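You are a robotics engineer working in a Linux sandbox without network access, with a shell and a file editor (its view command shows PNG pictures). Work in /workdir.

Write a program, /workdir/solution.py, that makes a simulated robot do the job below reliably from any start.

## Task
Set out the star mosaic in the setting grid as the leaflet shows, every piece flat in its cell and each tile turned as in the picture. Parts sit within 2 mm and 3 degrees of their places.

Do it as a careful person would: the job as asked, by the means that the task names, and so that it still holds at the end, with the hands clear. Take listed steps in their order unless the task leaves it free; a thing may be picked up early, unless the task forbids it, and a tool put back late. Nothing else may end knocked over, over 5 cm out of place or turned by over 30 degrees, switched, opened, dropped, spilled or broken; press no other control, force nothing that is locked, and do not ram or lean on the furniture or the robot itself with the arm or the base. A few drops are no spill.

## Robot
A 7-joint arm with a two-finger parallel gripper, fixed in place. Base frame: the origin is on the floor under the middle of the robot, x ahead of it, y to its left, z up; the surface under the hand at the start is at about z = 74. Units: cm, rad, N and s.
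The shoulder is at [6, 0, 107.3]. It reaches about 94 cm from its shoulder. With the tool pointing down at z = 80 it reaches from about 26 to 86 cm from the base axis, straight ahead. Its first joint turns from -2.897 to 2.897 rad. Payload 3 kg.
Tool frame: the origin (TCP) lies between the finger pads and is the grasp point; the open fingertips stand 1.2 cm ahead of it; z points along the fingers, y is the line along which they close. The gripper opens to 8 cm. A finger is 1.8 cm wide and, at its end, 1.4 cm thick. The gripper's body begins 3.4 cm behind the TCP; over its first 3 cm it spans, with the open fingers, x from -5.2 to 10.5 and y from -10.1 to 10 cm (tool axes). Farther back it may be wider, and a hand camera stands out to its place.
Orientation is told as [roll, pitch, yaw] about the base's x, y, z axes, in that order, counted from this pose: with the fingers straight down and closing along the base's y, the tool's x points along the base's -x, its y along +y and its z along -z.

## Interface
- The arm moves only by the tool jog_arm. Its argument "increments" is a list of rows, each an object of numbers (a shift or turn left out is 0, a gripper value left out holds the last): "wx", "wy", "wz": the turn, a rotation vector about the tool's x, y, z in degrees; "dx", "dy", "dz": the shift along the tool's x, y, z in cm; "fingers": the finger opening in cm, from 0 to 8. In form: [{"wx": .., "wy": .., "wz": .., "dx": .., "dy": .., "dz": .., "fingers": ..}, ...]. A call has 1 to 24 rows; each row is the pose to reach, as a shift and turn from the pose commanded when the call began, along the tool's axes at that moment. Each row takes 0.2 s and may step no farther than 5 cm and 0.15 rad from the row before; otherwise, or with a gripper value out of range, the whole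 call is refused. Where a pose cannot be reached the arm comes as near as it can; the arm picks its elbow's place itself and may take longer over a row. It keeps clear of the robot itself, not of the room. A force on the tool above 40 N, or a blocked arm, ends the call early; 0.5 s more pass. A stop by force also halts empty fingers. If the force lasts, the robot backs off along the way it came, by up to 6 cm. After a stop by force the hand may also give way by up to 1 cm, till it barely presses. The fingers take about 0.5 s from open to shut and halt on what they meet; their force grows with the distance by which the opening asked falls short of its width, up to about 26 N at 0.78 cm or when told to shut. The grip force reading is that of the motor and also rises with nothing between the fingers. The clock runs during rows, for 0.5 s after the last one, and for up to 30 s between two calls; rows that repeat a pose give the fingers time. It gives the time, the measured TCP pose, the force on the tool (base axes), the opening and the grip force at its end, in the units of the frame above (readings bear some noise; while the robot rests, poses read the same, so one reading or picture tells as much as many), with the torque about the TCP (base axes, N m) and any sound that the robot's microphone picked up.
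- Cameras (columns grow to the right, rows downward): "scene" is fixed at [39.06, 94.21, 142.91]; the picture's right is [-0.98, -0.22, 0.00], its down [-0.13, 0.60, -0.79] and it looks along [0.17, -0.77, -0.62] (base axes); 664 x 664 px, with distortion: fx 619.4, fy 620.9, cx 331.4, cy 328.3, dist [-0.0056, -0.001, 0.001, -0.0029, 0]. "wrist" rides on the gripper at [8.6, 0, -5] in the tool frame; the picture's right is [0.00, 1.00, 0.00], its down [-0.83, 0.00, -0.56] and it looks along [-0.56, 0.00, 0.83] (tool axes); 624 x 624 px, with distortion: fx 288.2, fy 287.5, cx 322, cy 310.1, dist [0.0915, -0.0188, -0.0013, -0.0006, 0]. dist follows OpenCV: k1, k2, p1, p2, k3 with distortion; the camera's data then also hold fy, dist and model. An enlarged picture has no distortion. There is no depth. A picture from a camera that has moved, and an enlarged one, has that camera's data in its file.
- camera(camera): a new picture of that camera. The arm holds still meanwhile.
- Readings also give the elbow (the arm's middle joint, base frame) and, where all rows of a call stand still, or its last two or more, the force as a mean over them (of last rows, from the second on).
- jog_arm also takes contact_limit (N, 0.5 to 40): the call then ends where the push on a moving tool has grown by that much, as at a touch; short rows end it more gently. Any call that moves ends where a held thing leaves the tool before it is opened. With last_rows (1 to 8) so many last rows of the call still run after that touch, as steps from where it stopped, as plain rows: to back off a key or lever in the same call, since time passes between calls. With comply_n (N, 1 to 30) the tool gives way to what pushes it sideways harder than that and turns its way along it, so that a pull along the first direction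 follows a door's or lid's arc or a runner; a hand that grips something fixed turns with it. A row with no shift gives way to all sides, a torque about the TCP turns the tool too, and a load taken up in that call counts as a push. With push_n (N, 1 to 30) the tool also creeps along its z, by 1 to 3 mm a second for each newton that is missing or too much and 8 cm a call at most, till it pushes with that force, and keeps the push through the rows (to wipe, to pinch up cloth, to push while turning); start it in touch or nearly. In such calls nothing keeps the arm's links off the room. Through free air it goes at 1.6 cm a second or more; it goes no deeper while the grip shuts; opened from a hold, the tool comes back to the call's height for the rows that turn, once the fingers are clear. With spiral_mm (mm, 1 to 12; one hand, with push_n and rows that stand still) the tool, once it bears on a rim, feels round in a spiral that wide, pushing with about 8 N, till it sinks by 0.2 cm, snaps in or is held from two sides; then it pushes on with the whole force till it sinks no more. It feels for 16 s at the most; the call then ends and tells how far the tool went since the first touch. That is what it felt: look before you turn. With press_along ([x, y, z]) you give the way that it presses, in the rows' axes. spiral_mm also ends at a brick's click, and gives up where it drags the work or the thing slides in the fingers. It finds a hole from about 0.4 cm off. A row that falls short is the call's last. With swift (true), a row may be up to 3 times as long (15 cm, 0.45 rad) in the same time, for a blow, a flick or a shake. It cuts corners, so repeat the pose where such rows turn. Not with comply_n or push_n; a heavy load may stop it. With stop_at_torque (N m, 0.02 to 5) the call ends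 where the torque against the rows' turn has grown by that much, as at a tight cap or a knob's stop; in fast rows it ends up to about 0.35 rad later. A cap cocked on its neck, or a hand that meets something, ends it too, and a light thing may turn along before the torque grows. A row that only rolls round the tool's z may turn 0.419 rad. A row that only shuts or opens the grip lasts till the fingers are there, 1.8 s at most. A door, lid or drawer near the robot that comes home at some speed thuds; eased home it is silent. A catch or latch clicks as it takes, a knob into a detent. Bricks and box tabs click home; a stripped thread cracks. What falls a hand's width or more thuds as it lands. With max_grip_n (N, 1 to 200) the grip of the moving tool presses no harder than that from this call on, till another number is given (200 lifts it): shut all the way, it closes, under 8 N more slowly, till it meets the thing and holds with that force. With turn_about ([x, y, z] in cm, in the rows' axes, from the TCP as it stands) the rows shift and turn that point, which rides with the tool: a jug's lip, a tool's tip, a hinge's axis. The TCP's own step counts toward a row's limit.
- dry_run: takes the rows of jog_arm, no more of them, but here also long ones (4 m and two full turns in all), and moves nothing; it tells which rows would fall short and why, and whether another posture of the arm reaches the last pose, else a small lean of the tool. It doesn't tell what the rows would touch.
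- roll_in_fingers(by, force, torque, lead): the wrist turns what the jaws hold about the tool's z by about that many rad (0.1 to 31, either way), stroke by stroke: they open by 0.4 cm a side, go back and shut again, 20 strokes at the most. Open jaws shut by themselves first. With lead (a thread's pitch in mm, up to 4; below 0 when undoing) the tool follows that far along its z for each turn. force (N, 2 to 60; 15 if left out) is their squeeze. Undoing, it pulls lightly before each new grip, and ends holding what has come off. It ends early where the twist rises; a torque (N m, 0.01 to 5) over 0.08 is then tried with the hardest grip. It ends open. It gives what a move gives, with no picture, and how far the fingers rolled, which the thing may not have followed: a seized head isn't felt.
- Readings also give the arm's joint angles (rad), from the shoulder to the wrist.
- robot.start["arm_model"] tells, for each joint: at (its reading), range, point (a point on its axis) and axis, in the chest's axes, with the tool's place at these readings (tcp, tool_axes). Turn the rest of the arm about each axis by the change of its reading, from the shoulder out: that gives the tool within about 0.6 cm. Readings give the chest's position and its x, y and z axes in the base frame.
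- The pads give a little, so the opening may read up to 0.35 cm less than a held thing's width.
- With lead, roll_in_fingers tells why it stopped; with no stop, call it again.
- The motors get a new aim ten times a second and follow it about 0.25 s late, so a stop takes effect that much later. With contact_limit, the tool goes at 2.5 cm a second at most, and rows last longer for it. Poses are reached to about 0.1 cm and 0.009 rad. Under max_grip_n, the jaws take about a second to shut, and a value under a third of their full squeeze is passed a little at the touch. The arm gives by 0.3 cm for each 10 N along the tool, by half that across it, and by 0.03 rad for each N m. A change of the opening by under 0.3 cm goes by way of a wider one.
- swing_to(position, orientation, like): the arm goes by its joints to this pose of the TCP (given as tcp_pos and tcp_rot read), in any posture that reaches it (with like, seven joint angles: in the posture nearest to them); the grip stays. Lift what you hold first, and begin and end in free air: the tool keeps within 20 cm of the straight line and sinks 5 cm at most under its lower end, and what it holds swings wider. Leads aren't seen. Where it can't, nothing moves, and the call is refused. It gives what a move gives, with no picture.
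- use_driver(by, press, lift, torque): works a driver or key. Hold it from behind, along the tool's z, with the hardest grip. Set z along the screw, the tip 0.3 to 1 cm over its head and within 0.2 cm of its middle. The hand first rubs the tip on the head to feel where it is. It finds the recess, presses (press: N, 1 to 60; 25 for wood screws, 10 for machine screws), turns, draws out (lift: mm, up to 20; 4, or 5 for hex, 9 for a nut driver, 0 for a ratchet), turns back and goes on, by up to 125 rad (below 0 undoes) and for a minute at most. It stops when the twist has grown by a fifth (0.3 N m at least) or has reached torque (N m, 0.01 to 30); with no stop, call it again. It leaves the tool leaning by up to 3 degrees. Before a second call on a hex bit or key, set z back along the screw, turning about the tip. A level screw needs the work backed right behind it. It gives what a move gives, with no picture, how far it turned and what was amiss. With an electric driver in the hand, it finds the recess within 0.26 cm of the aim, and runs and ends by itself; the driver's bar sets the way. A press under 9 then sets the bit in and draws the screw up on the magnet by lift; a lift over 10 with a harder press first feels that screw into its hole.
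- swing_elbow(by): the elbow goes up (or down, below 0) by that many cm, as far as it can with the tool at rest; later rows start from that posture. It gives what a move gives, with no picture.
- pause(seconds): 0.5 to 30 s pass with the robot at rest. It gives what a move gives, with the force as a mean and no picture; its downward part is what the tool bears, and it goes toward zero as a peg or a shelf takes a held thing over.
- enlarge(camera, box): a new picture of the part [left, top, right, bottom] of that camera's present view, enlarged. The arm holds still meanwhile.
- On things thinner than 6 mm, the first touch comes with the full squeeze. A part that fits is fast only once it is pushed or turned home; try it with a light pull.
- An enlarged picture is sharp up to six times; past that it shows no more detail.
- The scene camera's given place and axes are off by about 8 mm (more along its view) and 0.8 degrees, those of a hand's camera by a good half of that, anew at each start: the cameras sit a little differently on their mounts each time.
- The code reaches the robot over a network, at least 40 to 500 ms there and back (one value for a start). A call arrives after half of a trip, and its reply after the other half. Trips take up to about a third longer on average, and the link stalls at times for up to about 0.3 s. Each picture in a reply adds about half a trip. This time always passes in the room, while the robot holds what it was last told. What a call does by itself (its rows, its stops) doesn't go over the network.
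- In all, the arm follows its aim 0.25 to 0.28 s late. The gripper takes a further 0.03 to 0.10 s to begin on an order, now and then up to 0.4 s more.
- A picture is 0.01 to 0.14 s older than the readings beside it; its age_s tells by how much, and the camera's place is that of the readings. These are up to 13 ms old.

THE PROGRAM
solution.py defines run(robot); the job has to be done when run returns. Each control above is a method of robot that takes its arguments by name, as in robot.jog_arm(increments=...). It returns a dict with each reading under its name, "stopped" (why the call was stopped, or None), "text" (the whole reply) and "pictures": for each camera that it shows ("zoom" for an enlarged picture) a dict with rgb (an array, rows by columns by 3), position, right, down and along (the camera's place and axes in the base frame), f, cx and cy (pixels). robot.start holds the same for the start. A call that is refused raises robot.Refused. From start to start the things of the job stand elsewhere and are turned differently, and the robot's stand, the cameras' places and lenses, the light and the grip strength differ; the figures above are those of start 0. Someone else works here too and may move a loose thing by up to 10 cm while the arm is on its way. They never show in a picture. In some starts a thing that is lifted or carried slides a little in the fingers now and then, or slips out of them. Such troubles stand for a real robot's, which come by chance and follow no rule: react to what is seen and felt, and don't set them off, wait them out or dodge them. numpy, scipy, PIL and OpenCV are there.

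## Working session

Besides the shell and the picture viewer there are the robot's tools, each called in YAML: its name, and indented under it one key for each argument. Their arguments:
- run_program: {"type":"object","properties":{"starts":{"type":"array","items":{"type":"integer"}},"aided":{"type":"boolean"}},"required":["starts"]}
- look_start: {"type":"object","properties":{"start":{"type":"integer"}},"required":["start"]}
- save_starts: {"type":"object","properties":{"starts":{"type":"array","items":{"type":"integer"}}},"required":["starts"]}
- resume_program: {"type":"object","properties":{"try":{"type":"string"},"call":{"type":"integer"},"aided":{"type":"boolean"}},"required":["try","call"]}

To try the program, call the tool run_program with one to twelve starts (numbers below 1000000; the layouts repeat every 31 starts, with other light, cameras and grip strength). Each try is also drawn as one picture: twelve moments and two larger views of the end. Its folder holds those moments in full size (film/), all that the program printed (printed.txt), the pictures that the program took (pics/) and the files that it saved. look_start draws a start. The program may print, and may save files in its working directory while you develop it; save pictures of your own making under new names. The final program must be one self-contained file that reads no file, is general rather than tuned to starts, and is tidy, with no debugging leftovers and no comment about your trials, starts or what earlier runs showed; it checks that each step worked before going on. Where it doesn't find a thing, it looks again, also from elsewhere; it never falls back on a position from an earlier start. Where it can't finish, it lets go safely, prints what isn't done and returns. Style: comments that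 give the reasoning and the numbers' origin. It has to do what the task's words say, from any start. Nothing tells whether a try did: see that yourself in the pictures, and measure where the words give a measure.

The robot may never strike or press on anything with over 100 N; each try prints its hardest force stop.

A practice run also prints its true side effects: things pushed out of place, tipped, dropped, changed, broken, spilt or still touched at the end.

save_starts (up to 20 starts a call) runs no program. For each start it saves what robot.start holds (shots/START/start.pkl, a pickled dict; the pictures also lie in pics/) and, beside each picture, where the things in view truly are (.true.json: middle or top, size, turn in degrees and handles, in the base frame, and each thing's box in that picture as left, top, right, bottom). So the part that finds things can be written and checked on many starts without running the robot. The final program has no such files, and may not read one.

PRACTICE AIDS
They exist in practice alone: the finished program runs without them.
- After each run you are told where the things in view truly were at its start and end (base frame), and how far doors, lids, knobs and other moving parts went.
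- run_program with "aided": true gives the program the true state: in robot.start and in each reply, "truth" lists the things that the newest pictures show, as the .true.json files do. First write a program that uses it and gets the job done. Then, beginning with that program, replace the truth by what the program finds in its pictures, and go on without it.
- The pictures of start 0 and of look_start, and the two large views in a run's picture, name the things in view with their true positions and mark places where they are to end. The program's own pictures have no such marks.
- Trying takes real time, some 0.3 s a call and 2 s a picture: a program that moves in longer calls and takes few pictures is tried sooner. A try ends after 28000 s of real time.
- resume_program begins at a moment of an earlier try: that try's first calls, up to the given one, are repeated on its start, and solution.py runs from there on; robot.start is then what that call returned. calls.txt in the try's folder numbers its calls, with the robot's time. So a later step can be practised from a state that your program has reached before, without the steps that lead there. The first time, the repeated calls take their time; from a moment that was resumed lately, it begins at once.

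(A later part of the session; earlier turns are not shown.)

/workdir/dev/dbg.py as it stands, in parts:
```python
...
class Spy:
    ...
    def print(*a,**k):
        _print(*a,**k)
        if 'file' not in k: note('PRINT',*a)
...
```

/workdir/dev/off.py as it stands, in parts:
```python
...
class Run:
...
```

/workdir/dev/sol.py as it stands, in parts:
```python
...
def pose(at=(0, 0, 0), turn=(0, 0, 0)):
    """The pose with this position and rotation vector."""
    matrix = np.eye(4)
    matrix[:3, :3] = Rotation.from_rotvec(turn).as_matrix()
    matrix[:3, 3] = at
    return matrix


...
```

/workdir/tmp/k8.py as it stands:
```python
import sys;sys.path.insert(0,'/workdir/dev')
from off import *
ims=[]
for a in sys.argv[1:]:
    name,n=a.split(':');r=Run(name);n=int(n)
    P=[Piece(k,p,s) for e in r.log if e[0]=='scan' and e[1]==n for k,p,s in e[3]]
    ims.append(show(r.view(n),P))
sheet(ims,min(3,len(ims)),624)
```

View /workdir/tmp/a.png

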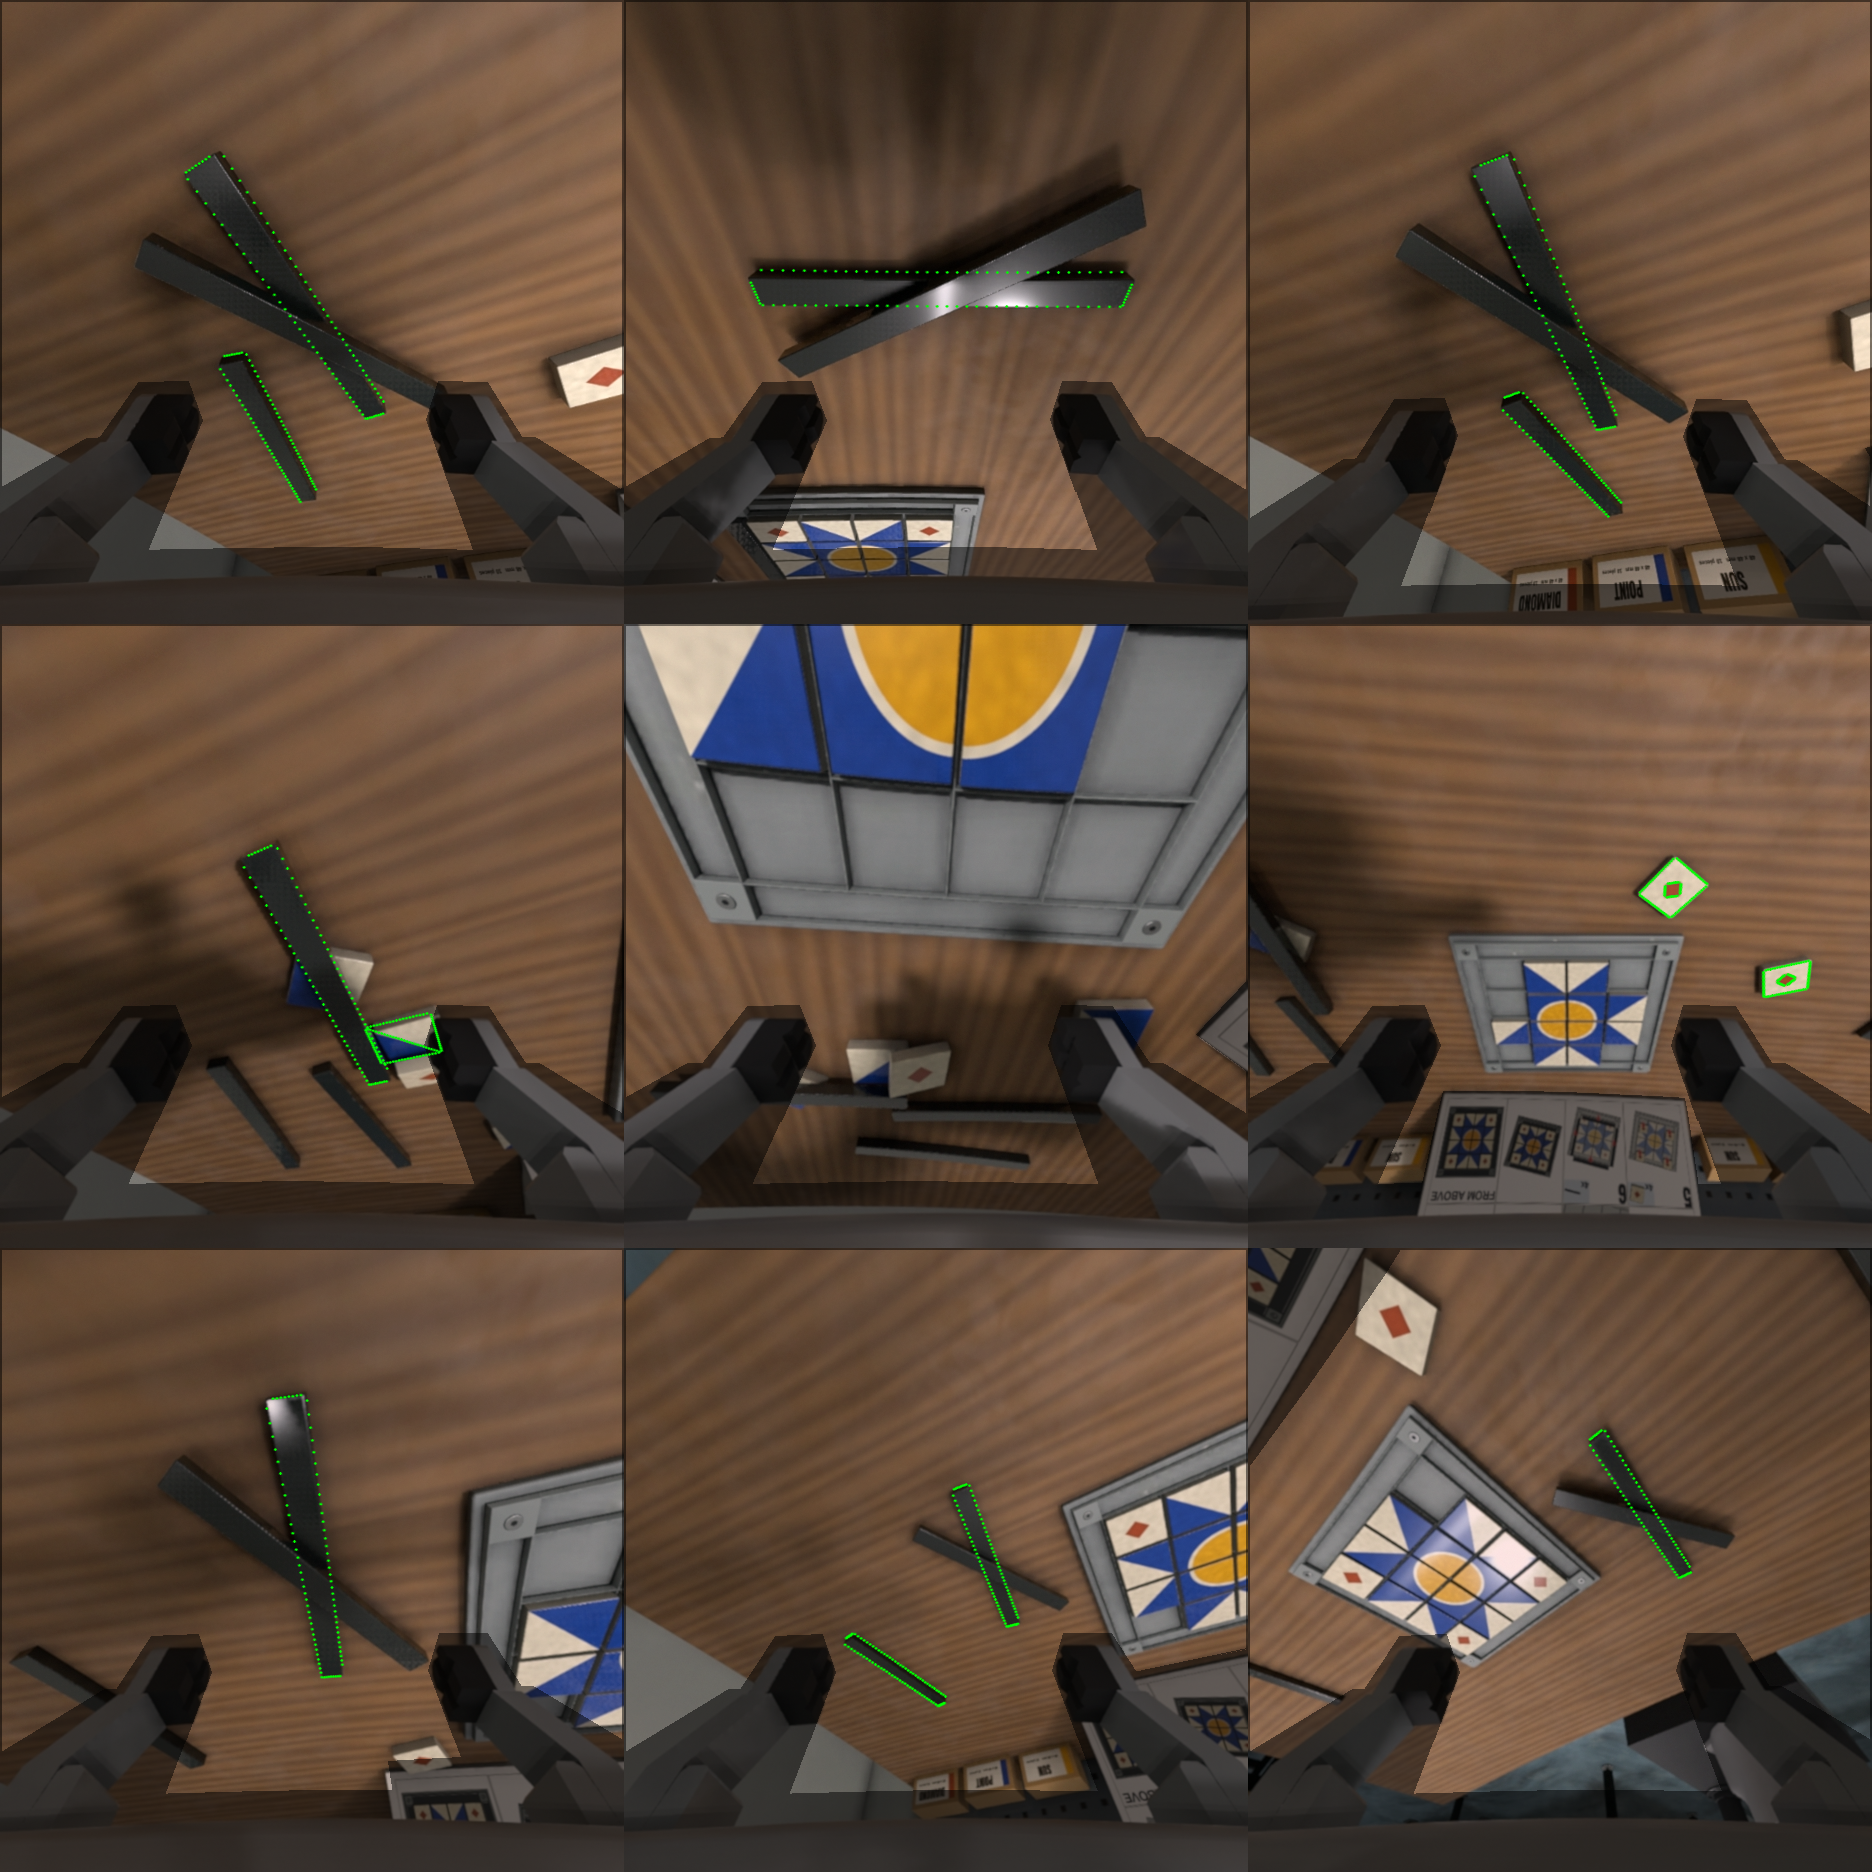

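```bash
cd /workdir; grep -n -E "di[0-9.]+@(7|8)[0-9],-|FAULT|PRINT|mount|diamond 1.00|diamond 0\.|slide|carry" runs/019_start74/trace.txt | cut -c1-210 | head -70
```

```text
3:  90.1 p011 scan 10 su0.99@66,-8,75.0 po0.99@57,-9,75.0 di0.98@73,-10,75.0 po0.95@71,39,75.0 su0.93@80,32,75.0 po0.93@66,31,75.0 po0.93@80,-8,76.0 di0.91@73,28,75.0 di0.84@83,39,75.0 po0.76@65,-20,75.0
5:  90.1 p011 scan 19 st1.00@70,-33,75.0 di0.98@73,-10,75.0 po0.98@47,-19,75.0 po0.97@57,-19,75.0 su0.97@66,-8,75.0 su0.96@83,-21,75.0 po0.96@57,-9,75.0 po0.95@81,-8,75.0 po0.92@65,-20,75.0 st0.72@66,-27,75.0
9: 108.5 p013 mount [ 0.107  0.185 -0.253] [ 0.007  -0.0019  0.0076] grid [68.15 10.03 74.83] yaw 0.0 tilt 0.0,0.0 card [88.43 9.63 74.03] yaw -5.1 tilt 0.0,0.0 21.0 loose 20
13: 108.5 p013     diamond 0.99 [46.54 19.31 75.03] yaw 29.5 tilt 0.0,-0.0
17: 108.5 p013     diamond 0.99 [82.77 39.10 75.03] yaw 7.5 tilt 0.0,-0.0
20: 108.5 p013     diamond 0.98 [72.99 -10.43 75.03] yaw 2.8 tilt 0.0,0.0
29: 108.5 p013     diamond 0.94 [72.61 28.26 75.03] yaw 18.2 tilt 0.0,-0.0
41: 146.7 p016 FAULT ('diamond', 'point', 0.3, 0.2, 10, True)
44: 169.8 p017 PRINT step 2, sun 2: injected slip
58: 239.2 p022 plan slide sun 1.00 [79.78 31.98 75.03] yaw -86.5 tilt -0.0,-0.0 | grasp [79.10 31.68 76.30] yaw 23.4 tilt 5.7,0.0 gap 0.5 | goal [75.79 31.74 75.03] yaw -86.5 tilt -0.0,-0.0
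71: 300.6 p026 plan slide sun 0.99 [83.17 -20.75 75.03] yaw -75.7 tilt -0.0,-0.0 | grasp [82.75 -21.56 76.35] yaw 7.9 tilt 5.3,-2.2 gap 0.5 | goal [80.28 -19.94 75.03] yaw -75.7 tilt -0.0,-0.0
93: 384.9 p032 FAULT ('diamond', 'point', 2.7, 0.5, 0, False)
94: 389.2 p033 scan 14 po1.00@81,-8,75.0 di1.00@73,-10,75.0
96: 408.4 p033 PRINT step 3, point 2: injected slip
119: 496.2 p040 FAULT ('strip', 'point', 0.5, 0.3, 0, False)
122: 524.1 p041 PRINT step 3, point 4: injected slip
146: 627.0 p049 plan carry strip 0.99 [57.71 -19.17 76.03] yaw 172.9 tilt 0.0,-0.0 | grasp [57.71 -19.17 76.63] yaw -7.1 tilt -0.0,0.0 gap 3.0 | goal [58.27 -12.69 75.03] yaw 172.9 tilt 0.0,0.0
165: 710.0 p054 PRINT step 4, point 3: stopped in row 1: the force on the tool passed its limit at 40 N (the readings are from after the stop); the commanded pose is now the measured one
191: 854.8 p074 plan carry diamond 0.98 [65.91 31.00 76.03] yaw 25.6 tilt 0.0,0.0 | grasp [65.91 31.00 76.63] yaw 115.6 tilt 0.0,-0.0 gap 6.0 | goal [56.78 30.29 75.03] yaw 25.6 tilt 0.0,0.0
205: 917.6 p078 FAULT ('strip', 'strip', 0.3, 0.2, 25, False)
208: 957.5 p079 PRINT step 5, diamond 1: injected slip
212: 976.4 p081 plan set diamond 0.97 [46.52 19.27 75.03] yaw 29.7 tilt 0.0,-0.0 | grasp [46.52 19.27 75.63] yaw 29.7 tilt 0.0,-0.0 gap 6.0 
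214: 986.1 p081 PRINT step 5, diamond 1: stopped in row 5: the held thing left the tool; the commanded pose is now the measured one
218: 994.8 p083 plan set diamond 0.95 [46.51 19.32 75.03] yaw 29.9 tilt 0.0,0.0 | grasp [46.51 19.32 75.63] yaw 29.9 tilt 0.0,0.0 gap 6.0 
228:1033.2 p086 plan set diamond 0.83 [56.64 30.19 75.03] yaw 25.5 tilt -0.0,0.0 | grasp [56.64 30.19 75.63] yaw 115.5 tilt 0.0,0.0 gap 6.0 
238:1076.7 p089 plan slide diamond 0.97 [82.76 39.13 75.03] yaw 7.7 tilt 0.0,0.0 | grasp [82.04 39.39 76.93] yaw 4.1 tilt 21.0,17.7 gap 0.5 | goal [72.85 37.80 75.03] yaw 7.7 tilt 0.0,0.0
241:1095.0 p090 plan set diamond 0.94 [72.75 37.74 75.03] yaw 7.4 tilt 0.0,0.0 | grasp [72.75 37.74 75.63] yaw 97.4 tilt 0.0,-0.0 gap 6.0 
267:1241.0 p108 PRINT Not done (Trouble('no loose diamond was found')): step 5, diamond 4; step 6, strip 1; step 6, strip 2; step 6, strip 3; step 6, strip 4
```

```bash
cd /workdir; cat dev/parts/2_view.py | sed -n 1,110p
```

```text
# ---------------------------------------------------------------- pictures

def camera_pose(picture):
    axes = np.array([picture[name] for name in ("right", "down", "along")], float).T
    return pose(picture["position"], Rotation.from_matrix(axes).as_rotvec())


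# The hand camera as the robot's description states it, in tool axes.
STATED_MOUNT = pose((8.6, 0, -5.12), Rotation.from_euler("xyz", (-34.2, 0, 90), True).as_rotvec())


class View:
    """A picture, the pose it was taken from, and which of its pixels show the table."""

    def __init__(self, picture, gap=None):
        self.raw, self.gap, self.stated = picture["rgb"], gap, camera_pose(picture)
        self.tool = self.stated @ inverse(STATED_MOUNT)
        self.focal = np.array([picture["f"], picture.get("fy", picture["f"])], float)
        self.centre = np.array([picture["cx"], picture["cy"]]) - 0.5   # from pixel edges to middles
        self.dist = picture.get("dist", np.zeros(5))
        self.correct(np.eye(4), 1.0)

    def correct(self, mount, balance):
        """Applies the camera's error on its mount and a colour balance."""
        self.camera, self.rgb = self.stated @ mount, (self.raw * balance).astype(np.float32)
        self.clear = np.zeros(self.raw.shape[:2], np.uint8)
        self.clear[2:-2, 2:-2] = 1
        if self.gap is not None:
            self.hide_hand(self.gap)

    def project(self, points, camera=None):
        """The pixels of points; those far outside the field of view go to -1000."""
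        local = place_points(inverse(self.camera if camera is None else camera), points)
        depth = np.maximum(local[..., 2], 1e-3)
        x, y = local[..., 0] / depth, local[..., 1] / depth
        r2 = x * x + y * y
        k1, k2, p1, p2, k3 = self.dist
        radial = 1 + r2 * (k1 + r2 * (k2 + r2 * k3))
        bent = np.stack([x * radial + 2 * p1 * x * y + p2 * (r2 + 2 * x * x),
                         y * radial + p1 * (r2 + 2 * y * y) + 2 * p2 * x * y], -1)
        return np.where(r2[..., None] < 3.5, bent * self.focal + self.centre, -1000.0)

    def hide(self, points):
        """Marks the pixels that the convex hull of these points covers."""
        pixels = self.project(points)
        pixels = pixels[pixels[:, 0] != -1000.0]
        if len(pixels) > 2:
            cv2.fillConvexPoly(self.clear, cv2.convexHull(np.int32(pixels)), 0)

    def hide_hand(self, gap):
        for side in (-1, 1):
            pad = ((-1.0, 1.0), (gap / 2 + 0.03, gap / 2 + 1.55), (-1.0, TIP + 0.1))
            root = ((-1.3, 1.3), (gap / 2 + 0.2, gap / 2 + 3.0), (-3.6, -2.2))
            neck = ((-1.1, 1.1), (gap / 2 + 0.1, gap / 2 + 1.8), (-1.0, -0.6))
            for boxes in ((pad,), (neck, root)):
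                corners = np.vstack([box_points(box) for box in boxes]) * (1, side, 1)
                self.hide(place_points(self.tool, corners))
        self.hide(place_points(self.tool, box_points(((-3, 2.2), (-10, 10), (-7, -3.3)), 1.0)))

    def sample(self, pixels, image=None):
        """The colours at a 2-D array of pixels, and whether each is in clear view."""
        pixels = pixels.astype(np.float32)
        colours = cv2.remap(self.rgb if image is None else image, pixels, None, cv2.INTER_LINEAR)
        return colours, cv2.remap(self.clear, pixels, None, cv2.INTER_NEAREST) > 0


class Map:
    """A view as seen from straight above: the plane of a frame, to scale.

    Rows run along the frame's x and columns along its y.
    """

    def __init__(self, view, frame, half, scale):
        self.frame, self.scale = frame, scale
        self.middle = np.round(np.multiply(half, scale) * np.ones(2)).astype(int)
        index = np.stack(np.indices(2 * self.middle + 1), -1)
        self.points = self.point(index)
        # Smoothing first keeps fine grain from folding into the coarser map.
        distance = np.linalg.norm(view.camera[:3, 3] - frame[:3, 3])
        blur = 0.35 * view.focal[0] / distance / scale
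        image = cv2.GaussianBlur(view.rgb, (0, 0), blur) if blur > 0.5 else view.rgb
        self.rgb, self.seen = view.sample(view.project(self.points), image)
        self.light = self.rgb.mean(-1) + 2
        red, green, blue = np.moveaxis(self.rgb + 2, -1, 0)
        self.warm, self.red = (red - blue) / (red + blue), (red - green) / (red + green)

    def point(self, index):
        level = (np.asarray(index) - self.middle) / self.scale
        return level @ self.frame[:3, :2].T + self.frame[:3, 3]

    def stencil(self, radius, yaw):
        """The x and y of a template's pixels, in a frame turned by yaw against the map's."""
        count = int(np.ceil(radius * self.scale))
        u, v = (np.indices((2 * count + 1,) * 2) - count) / self.scale
        return u * np.cos(yaw) + v * np.sin(yaw), v * np.cos(yaw) - u * np.sin(yaw)


def correlator(image, radius):
    """A function that slides a centred template (up to this radius) over the image."""
    shape = [fft.next_fast_len(size + 2 * radius + 1, True) for size in image.shape]
    spectrum = fft.rfft2(image.astype(np.float32), shape)

    def correlate(template):
        start = template.shape[0] // 2
        product = spectrum * fft.rfft2(template[::-1, ::-1].astype(np.float32), shape)
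        whole = fft.irfft2(product, shape)
        return whole[start:start + image.shape[0], start:start + image.shape[1]]
    return correlate
```

```bash
cd /workdir; sed -n 155,175p runs/019_start74/trace.txt | cut -c1-210; sed -n 92,100p runs/019_start74/trace.txt | cut -c1-200; sed -n 110,230p dev/parts/2_view.py; cat > tmp/k9.py <<'EOF'
import sys;sys.path.insert(0,'/workdir/dev')
from off import *
r=Run(sys.argv[1])
print([(e[1],[(t.kind,t.pose[:3,3].round(1).tolist(),t.tilt) for t in r.truth[e[1]] if np.hypot(*(t.pose[:2,3]-(82,-8)))<5]) for e in r.log if e[0]=='look' and 33<=e[1]<=58])
EOF
python tmp/k9.py 019_start74; python tmp/k8.py 019_start74:34 019_start74:53 019_start74:54 019_start74:55 019_start74:95 019_start74:101
```

```text
 675.3 p052 inspect 0.96 [0.05 -0.05 0.00] yaw -0.0 tilt 0.0,0.0
 675.3 p052        TRUE err [-0.1  -0.02  0.03] yaw 90.0 tilt 0
 681.5 p052 proud -0.015
 683.3 p052 ===== step 4, point 3
 687.8 p053 scan 8 po0.97@47,-19,75.0
 687.8 p053 plan set point 0.97 [47.26 -18.77 75.03] yaw -84.6 tilt 0.0,-0.0 | grasp [47.26 -18.77 75.63] yaw -84.6 tilt 0.0,-0.0 gap 6.0 
 687.8 p053        TRUE err [-0.04  0.03  0.03] yaw 95.0 tilt 0
 697.5 p053 picked gap 4.69 held [-0.01 0.00 -0.65] yaw 0.0 tilt -0.0,-0.0
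 702.9 p054 held [-0.04 0.04 -0.65] yaw 0.2 tilt 0.0,-0.0 fits 0.95 0.95 1
 707.9 p054   down True [-0.04 -0.02 0.52] yaw -0.0 tilt 0.0,-0.0 lag [-0.04 -0.02 -0.  ]
 710.0 p054 PRINT step 4, point 3: stopped in row 1: the force on the tool passed its limit at 40 N (the readings are from after the stop); the commanded pose is now the measured one
 710.0 p054 RECOVER
 715.0 p055 scan 8 po0.89@60,13,75.8
 719.4 p056 inspect 0.83 [-0.05 0.08 0.00] yaw -0.3 tilt 0.0,0.0
 719.4 p056        TRUE err [-0.09  0.1   0.03] yaw 180.0 tilt 0
 725.2 p056 proud -0.005
 727.0 p056 ===== step 4, point 4
 727.0 p056 SURVEY
 730.8 p057 scan 7 di0.99@83,39,75.0 st0.99@60,52,75.0 st0.94@75,47,75.0
 736.0 p058 scan 7 st1.00@60,53,75.0 st1.00@75,47,75.0 di0.99@47,19,75.0 di0.94@66,31,76.0
 741.4 p059 scan 7 st1.00@58,-13,75.0 di0.99@47,19,75.0
 384.9 p032 ===== step 3, point 2
 384.9 p032 FAULT ('diamond', 'point', 2.7, 0.5, 0, False)
 389.2 p033 scan 14 po1.00@81,-8,75.0 di1.00@73,-10,75.0
 401.7 p033 picked gap 4.7 held [0.03 -0.00 -0.65] yaw -180.0 tilt -0.0,-0.0
 408.4 p033 PRINT step 3, point 2: injected slip
 408.4 p033 RECOVER
 420.3 p034 scan 13 
 424.7 p035 scan 13 po1.00@57,-19,75.0 po0.92@65,-20,75.0
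 424.7 p035 plan set point 0.92 [65.35 -19.79 75.03] yaw 93.2 tilt -0.0,0.0 | grasp [65.35 -19.79 75.63] yaw 3.2 tilt -0.0,-0.0 gap 6.0 

def unit_sum(weights):
    return weights / weights.sum()


# ---------------------------------------------------------------- the grid and the leaflet

def find_grid(view, frame, half, yaws):
    """The likeliest pose of the empty grid in a frame's plane, and its score (0 to 1).

    It is told by its colour (a grey square on wood) and by its dark lines together.
    """
    top = Map(view, frame, half, 4.0)
    shade = np.log(top.light)
    lines = cv2.morphologyEx(shade, cv2.MORPH_BLACKHAT, np.ones((5, 5), np.uint8))
    inside = ndimage.binary_erosion(top.seen, iterations=2)
    radius = 23.0
    lines_at = correlator(ramp(lines, 0.02, 0.2) * inside, int(radius * top.scale))
    # Under any colour cast the wood is warmer than the grid by about 0.35.
    grey = (0.2 - np.clip(top.warm, -0.15, 0.5)) / 0.35
    grey_at = correlator(grey * top.seen, int(radius * top.scale))
    best = (-1.0, frame)
    for yaw in yaws:
        x, y = top.stencil(radius, yaw)
        out = np.maximum(abs(x), abs(y))
        off_rib = np.minimum(*(abs((v + PITCH / 2) % PITCH - PITCH / 2) for v in (x, y)))
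        field = out < 2 * PITCH + 0.5
        ribs = unit_sum(field * ramp(off_rib, 0.45, 0.1)) - unit_sum(field * (off_rib > 0.8))
        square = unit_sum(out < GRID_HALF) - unit_sum(abs(out - GRID_HALF - 1.5) < 1.2)
        score = np.sqrt(np.clip(lines_at(ribs), 0, 1) * np.clip(grey_at(square), 0, 1))
        index = np.unravel_index(score.argmax(), score.shape)
        if score[index] > best[0]:
            best = (score[index], flat(top.point(index), yaw_of(frame) + yaw))
    return best


def screw_points(grid):
    return place_points(grid, [(x, y, SCREW) for x in (-RIM, RIM) for y in (-RIM, RIM)])


def find_screw(view, point, radius):
    """The pixel of the dark socket in a screw's head near this point, or None."""
    top = Map(view, flat(point), radius + 0.7, 50.0)
    if not top.seen.all():
        return None
    shade, blob = np.log(top.light), 0
    for size in (0.13 * top.scale, 0.2 * top.scale):
        xx, yy, xy = (ndimage.gaussian_filter(shade, size, order) * size ** 2
                      for order in ((2, 0), (0, 2), (1, 1)))
        blob = blob + np.maximum(xx * yy - xy ** 2, 0) * (xx > 0)
    blob[np.linalg.norm(top.points - point, axis=-1) > radius] = 0
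    index = np.unravel_index(blob.argmax(), blob.shape)
    if blob[index] < 3e-4:
        return None
    return view.project(top.point(ndimage.center_of_mass(np.maximum(blob - 0.8 * blob[index], 0))))


def sight_screws(views, grids, radius):
    """The screws that each view shows within radius of where its grid has them."""
    return [(v, s, pixel) for v, (view, grid) in enumerate(zip(views, grids))
            for s, point in enumerate(screw_points(grid))
            if (pixel := find_screw(view, point, radius)) is not None]


def calibrate(views, sights, grid, floor=None):
    """The hand camera's true place on its mount and the grid's pose, from sights of the screws.

    A sight is (view number, screw number, pixel). Upright views cannot tell the camera's
    height on the hand from the grid's height: a felt floor settles that. Also returns
    each sight's error in pixels.
    """
    def unpack(x):
        return pose(x[:3], x[3:6]), grid @ flat(x[6:9], x[9])

    def pixel_errors(x):
        mount, found = unpack(x)
        screws = screw_points(found)
        return np.array([views[v].project(screws[s], views[v].stated @ mount) - pixel
                         for v, s, pixel in sights]).reshape(-1, 2)

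    def residuals(x):
        # A sight is good to 0.2 px, the mount as stated to 0.6 cm and 0.012 rad.
        height = 0.0 if floor is None else (grid[2, 3] + x[8] - floor) / 0.005
        return np.r_[(pixel_errors(x) * trust[:, None]).ravel() / 0.2,
                     x[:6] / np.repeat((0.6, 0.012), 3), height]

    x, trust = np.zeros(10), np.ones(len(sights))
    for outlier in (4.0, 2.0, 1.0, 0.5, 0.5, 0.5):
        x = least_squares(residuals, x, x_scale="jac").x
        errors = np.linalg.norm(pixel_errors(x), axis=1)
        trust = 1 / (1 + (errors / outlier) ** 2)
    return (*unpack(x), errors)


def find_card(view, table):
    """The middle of the leaflet's foot (x pointing behind it) and half its width, or None.

    table is the grid's frame at the table's height; the card stands beyond the grid.
    """
    # The map begins 2 beyond the grid, whose rim is nearly as pale as the card.
    top = Map(view, table @ pose((GRID_HALF + 11, 0, 0)), (9, 36), 6.0)
    white = top.seen & (abs(top.warm) < 0.16) & (top.light > 1.15 * np.median(top.light[:8]))
    # Tiles are narrower than 8 cm, so only the card's blank lower margin holds such a line.
    white = cv2.morphologyEx(white.astype(np.uint8), cv2.MORPH_OPEN,
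                             np.ones((2, int(8 * top.scale) | 1), np.uint8))
    columns = np.flatnonzero(white.any(0))
    if len(columns) < 30 * top.scale:
        return None
    rows = white[:, columns].argmax(0).astype(float)
    middle = abs(columns - np.median(columns)) < 15 * top.scale
    line = least_squares(lambda k: k[0] * columns[middle] + k[1] - rows[middle],
                         (0.0, np.median(rows)), loss="cauchy").x
    foot = columns[abs(np.polyval(line, columns) - rows) < 0.7 * top.scale]
    ends = top.point([(np.polyval(line, c), c) for c in (foot.min(), foot.max())])
    along = ends[1] - ends[0]
    if not 41 < np.linalg.norm(along) < 46:   # A3 is 42 wide; less means that an end is hidden
        return None
    return flat(ends.mean(0), np.arctan2(-along[0], along[1])), np.linalg.norm(along) / 2


[(33, [('point', [80.8, -8.3, 75.0], 0)]), (34, [('point', [80.8, -8.3, 75.0], 0), ('diamond', [85.0, -7.8, 75.6], 16)]), (35, [('point', [80.8, -8.3, 75.0], 0), ('diamond', [85.0, -7.8, 75.6], 16)]), (36, [('point', [80.8, -8.3, 75.0], 0), ('diamond', [85.0, -7.8, 75.6], 16)]), (37, [('point', [80.8, -8.3, 75.0], 0), ('diamond', [85.0, -7.8, 75.6], 16)]), (38, [('point', [80.8, -8.3, 75.0], 0), ('diamond', [85.0, -7.8, 75.6], 16)]), (39, [('point', [80.8, -8.3, 75.0], 0), ('diamond', [85.0, -7.8, 75.6], 16)]), (40, [('point', [80.8, -8.3, 75.0], 0), ('diamond', [85.0, -7.8, 75.6], 16)]), (41, [('point', [80.8, -8.3, 75.0], 0), ('diamond', [85.0, -7.8, 75.6], 16)]), (42, [('point', [80.8, -8.3, 75.0], 0), ('diamond', [85.0, -7.8, 75.6], 16)]), (43, [('point', [80.8, -8.3, 75.0], 0), ('diamond', [85.0, -7.8, 75.6], 16)]), (44, [('diamond', [84.7, -7.7, 75.0], 0)]), (45, [('diamond', [84.7, -7.7, 75.0], 0)]), (46, [('diamond', [84.7, -7.7, 75.0], 0)]),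 (47, [('diamond', [84.7, -7.7, 75.0], 0)]), (48, [('diamond', [84.7, -7.7, 75.0], 0)]), (49, [('diamond', [84.7, -7.7, 75.0], 0)]), (50, [('diamond', [84.7, -7.7, 75.0], 0)]), (51, [('diamond', [84.7, -7.7, 75.0], 0)]), (52, [('diamond', [84.7, -7.7, 75.0], 0)]), (53, [('diamond', [84.7, -7.7, 75.0], 0)]), (54, [('diamond', [84.7, -7.7, 75.0], 0)]), (55, [('diamond', [84.7, -7.7, 75.0], 0)]), (56, [('diamond', [84.7, -7.7, 75.0], 0)]), (57, [('diamond', [84.7, -7.7, 75.0], 0)]), (58, [('diamond', [84.7, -7.7, 75.0], 0)])]
```

View /workdir/tmp/a.png

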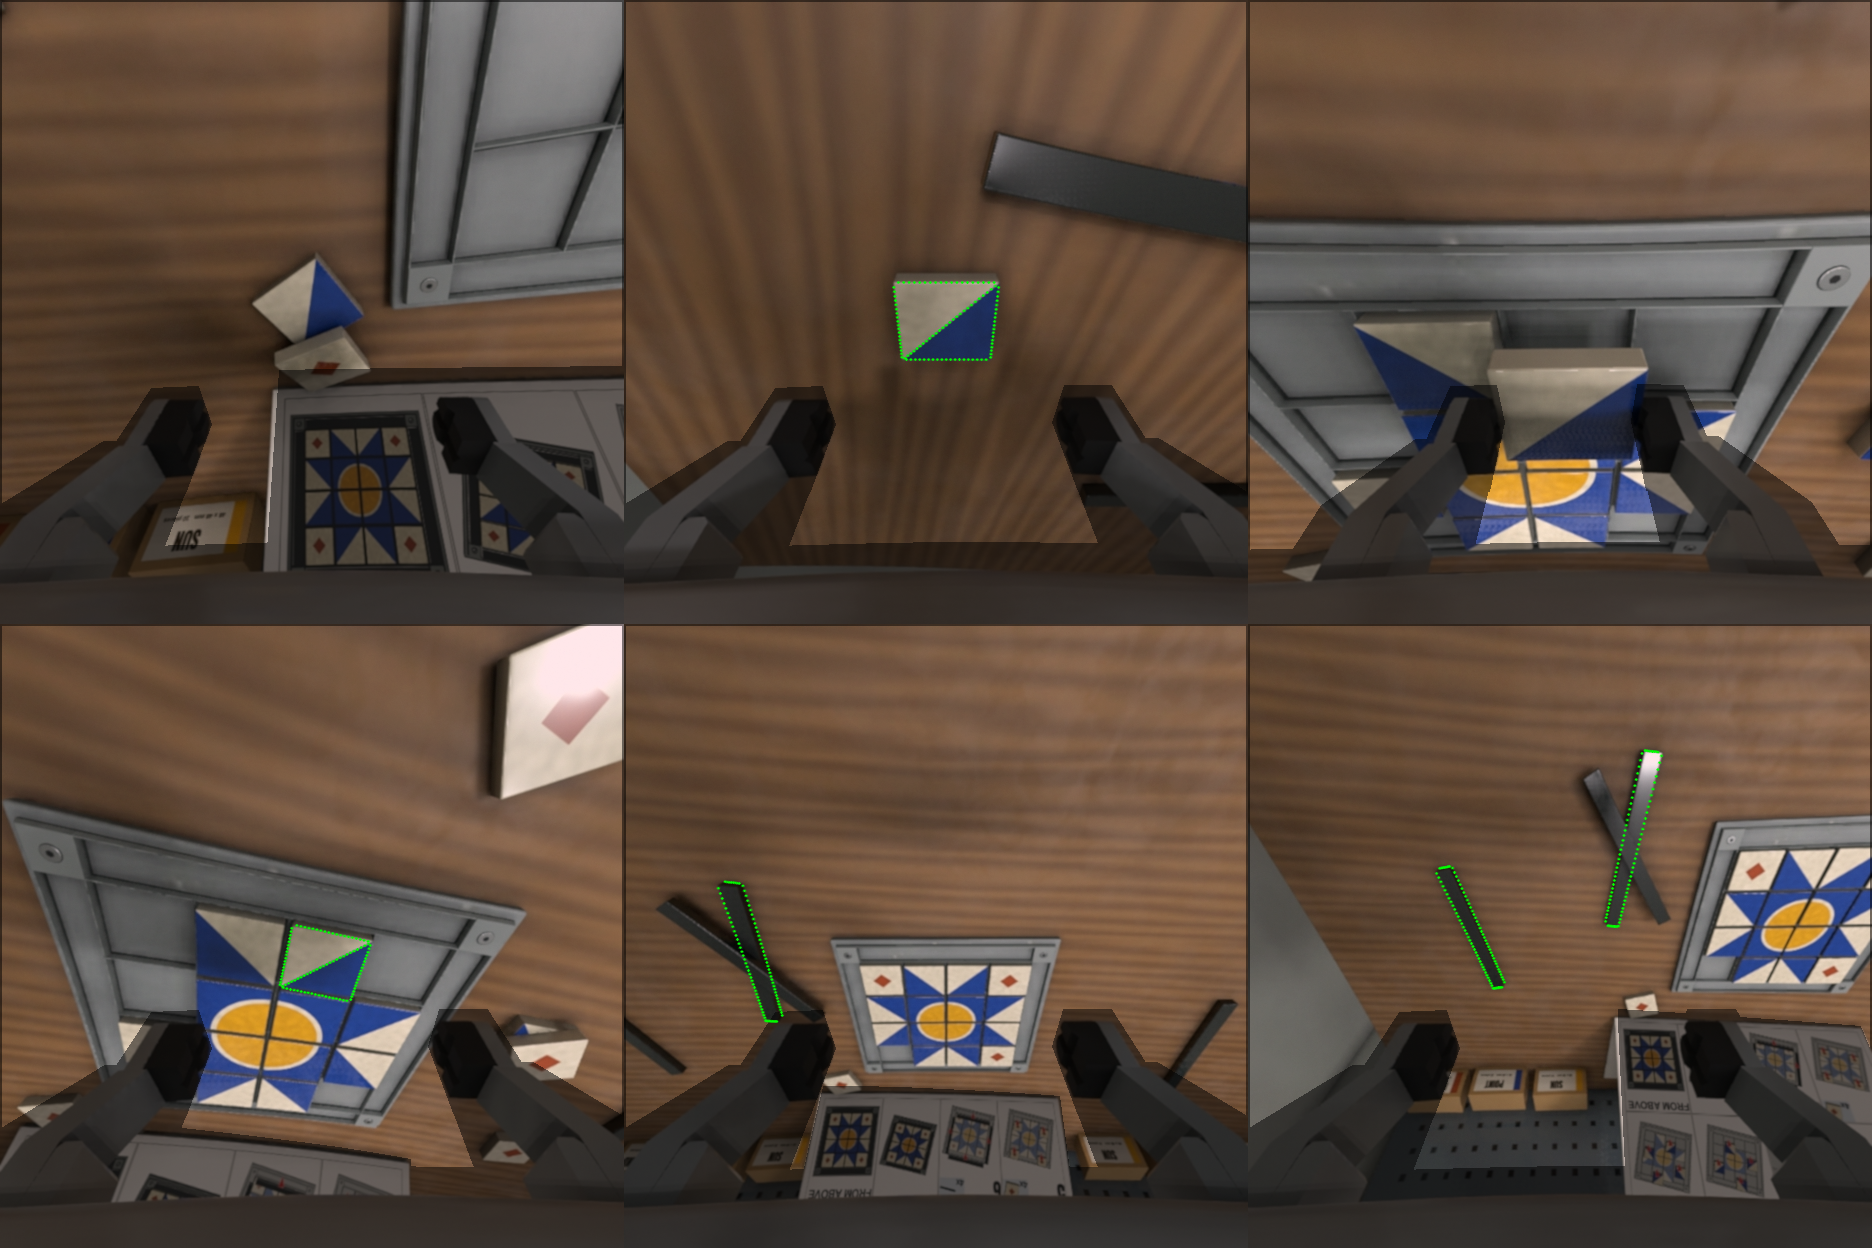

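```bash
cd /workdir; python tmp/k8.py 019_start74:3 019_start74:5 019_start74:33 019_start74:101 019_start73:86 019_start72:3
```

```text
(no output)
```

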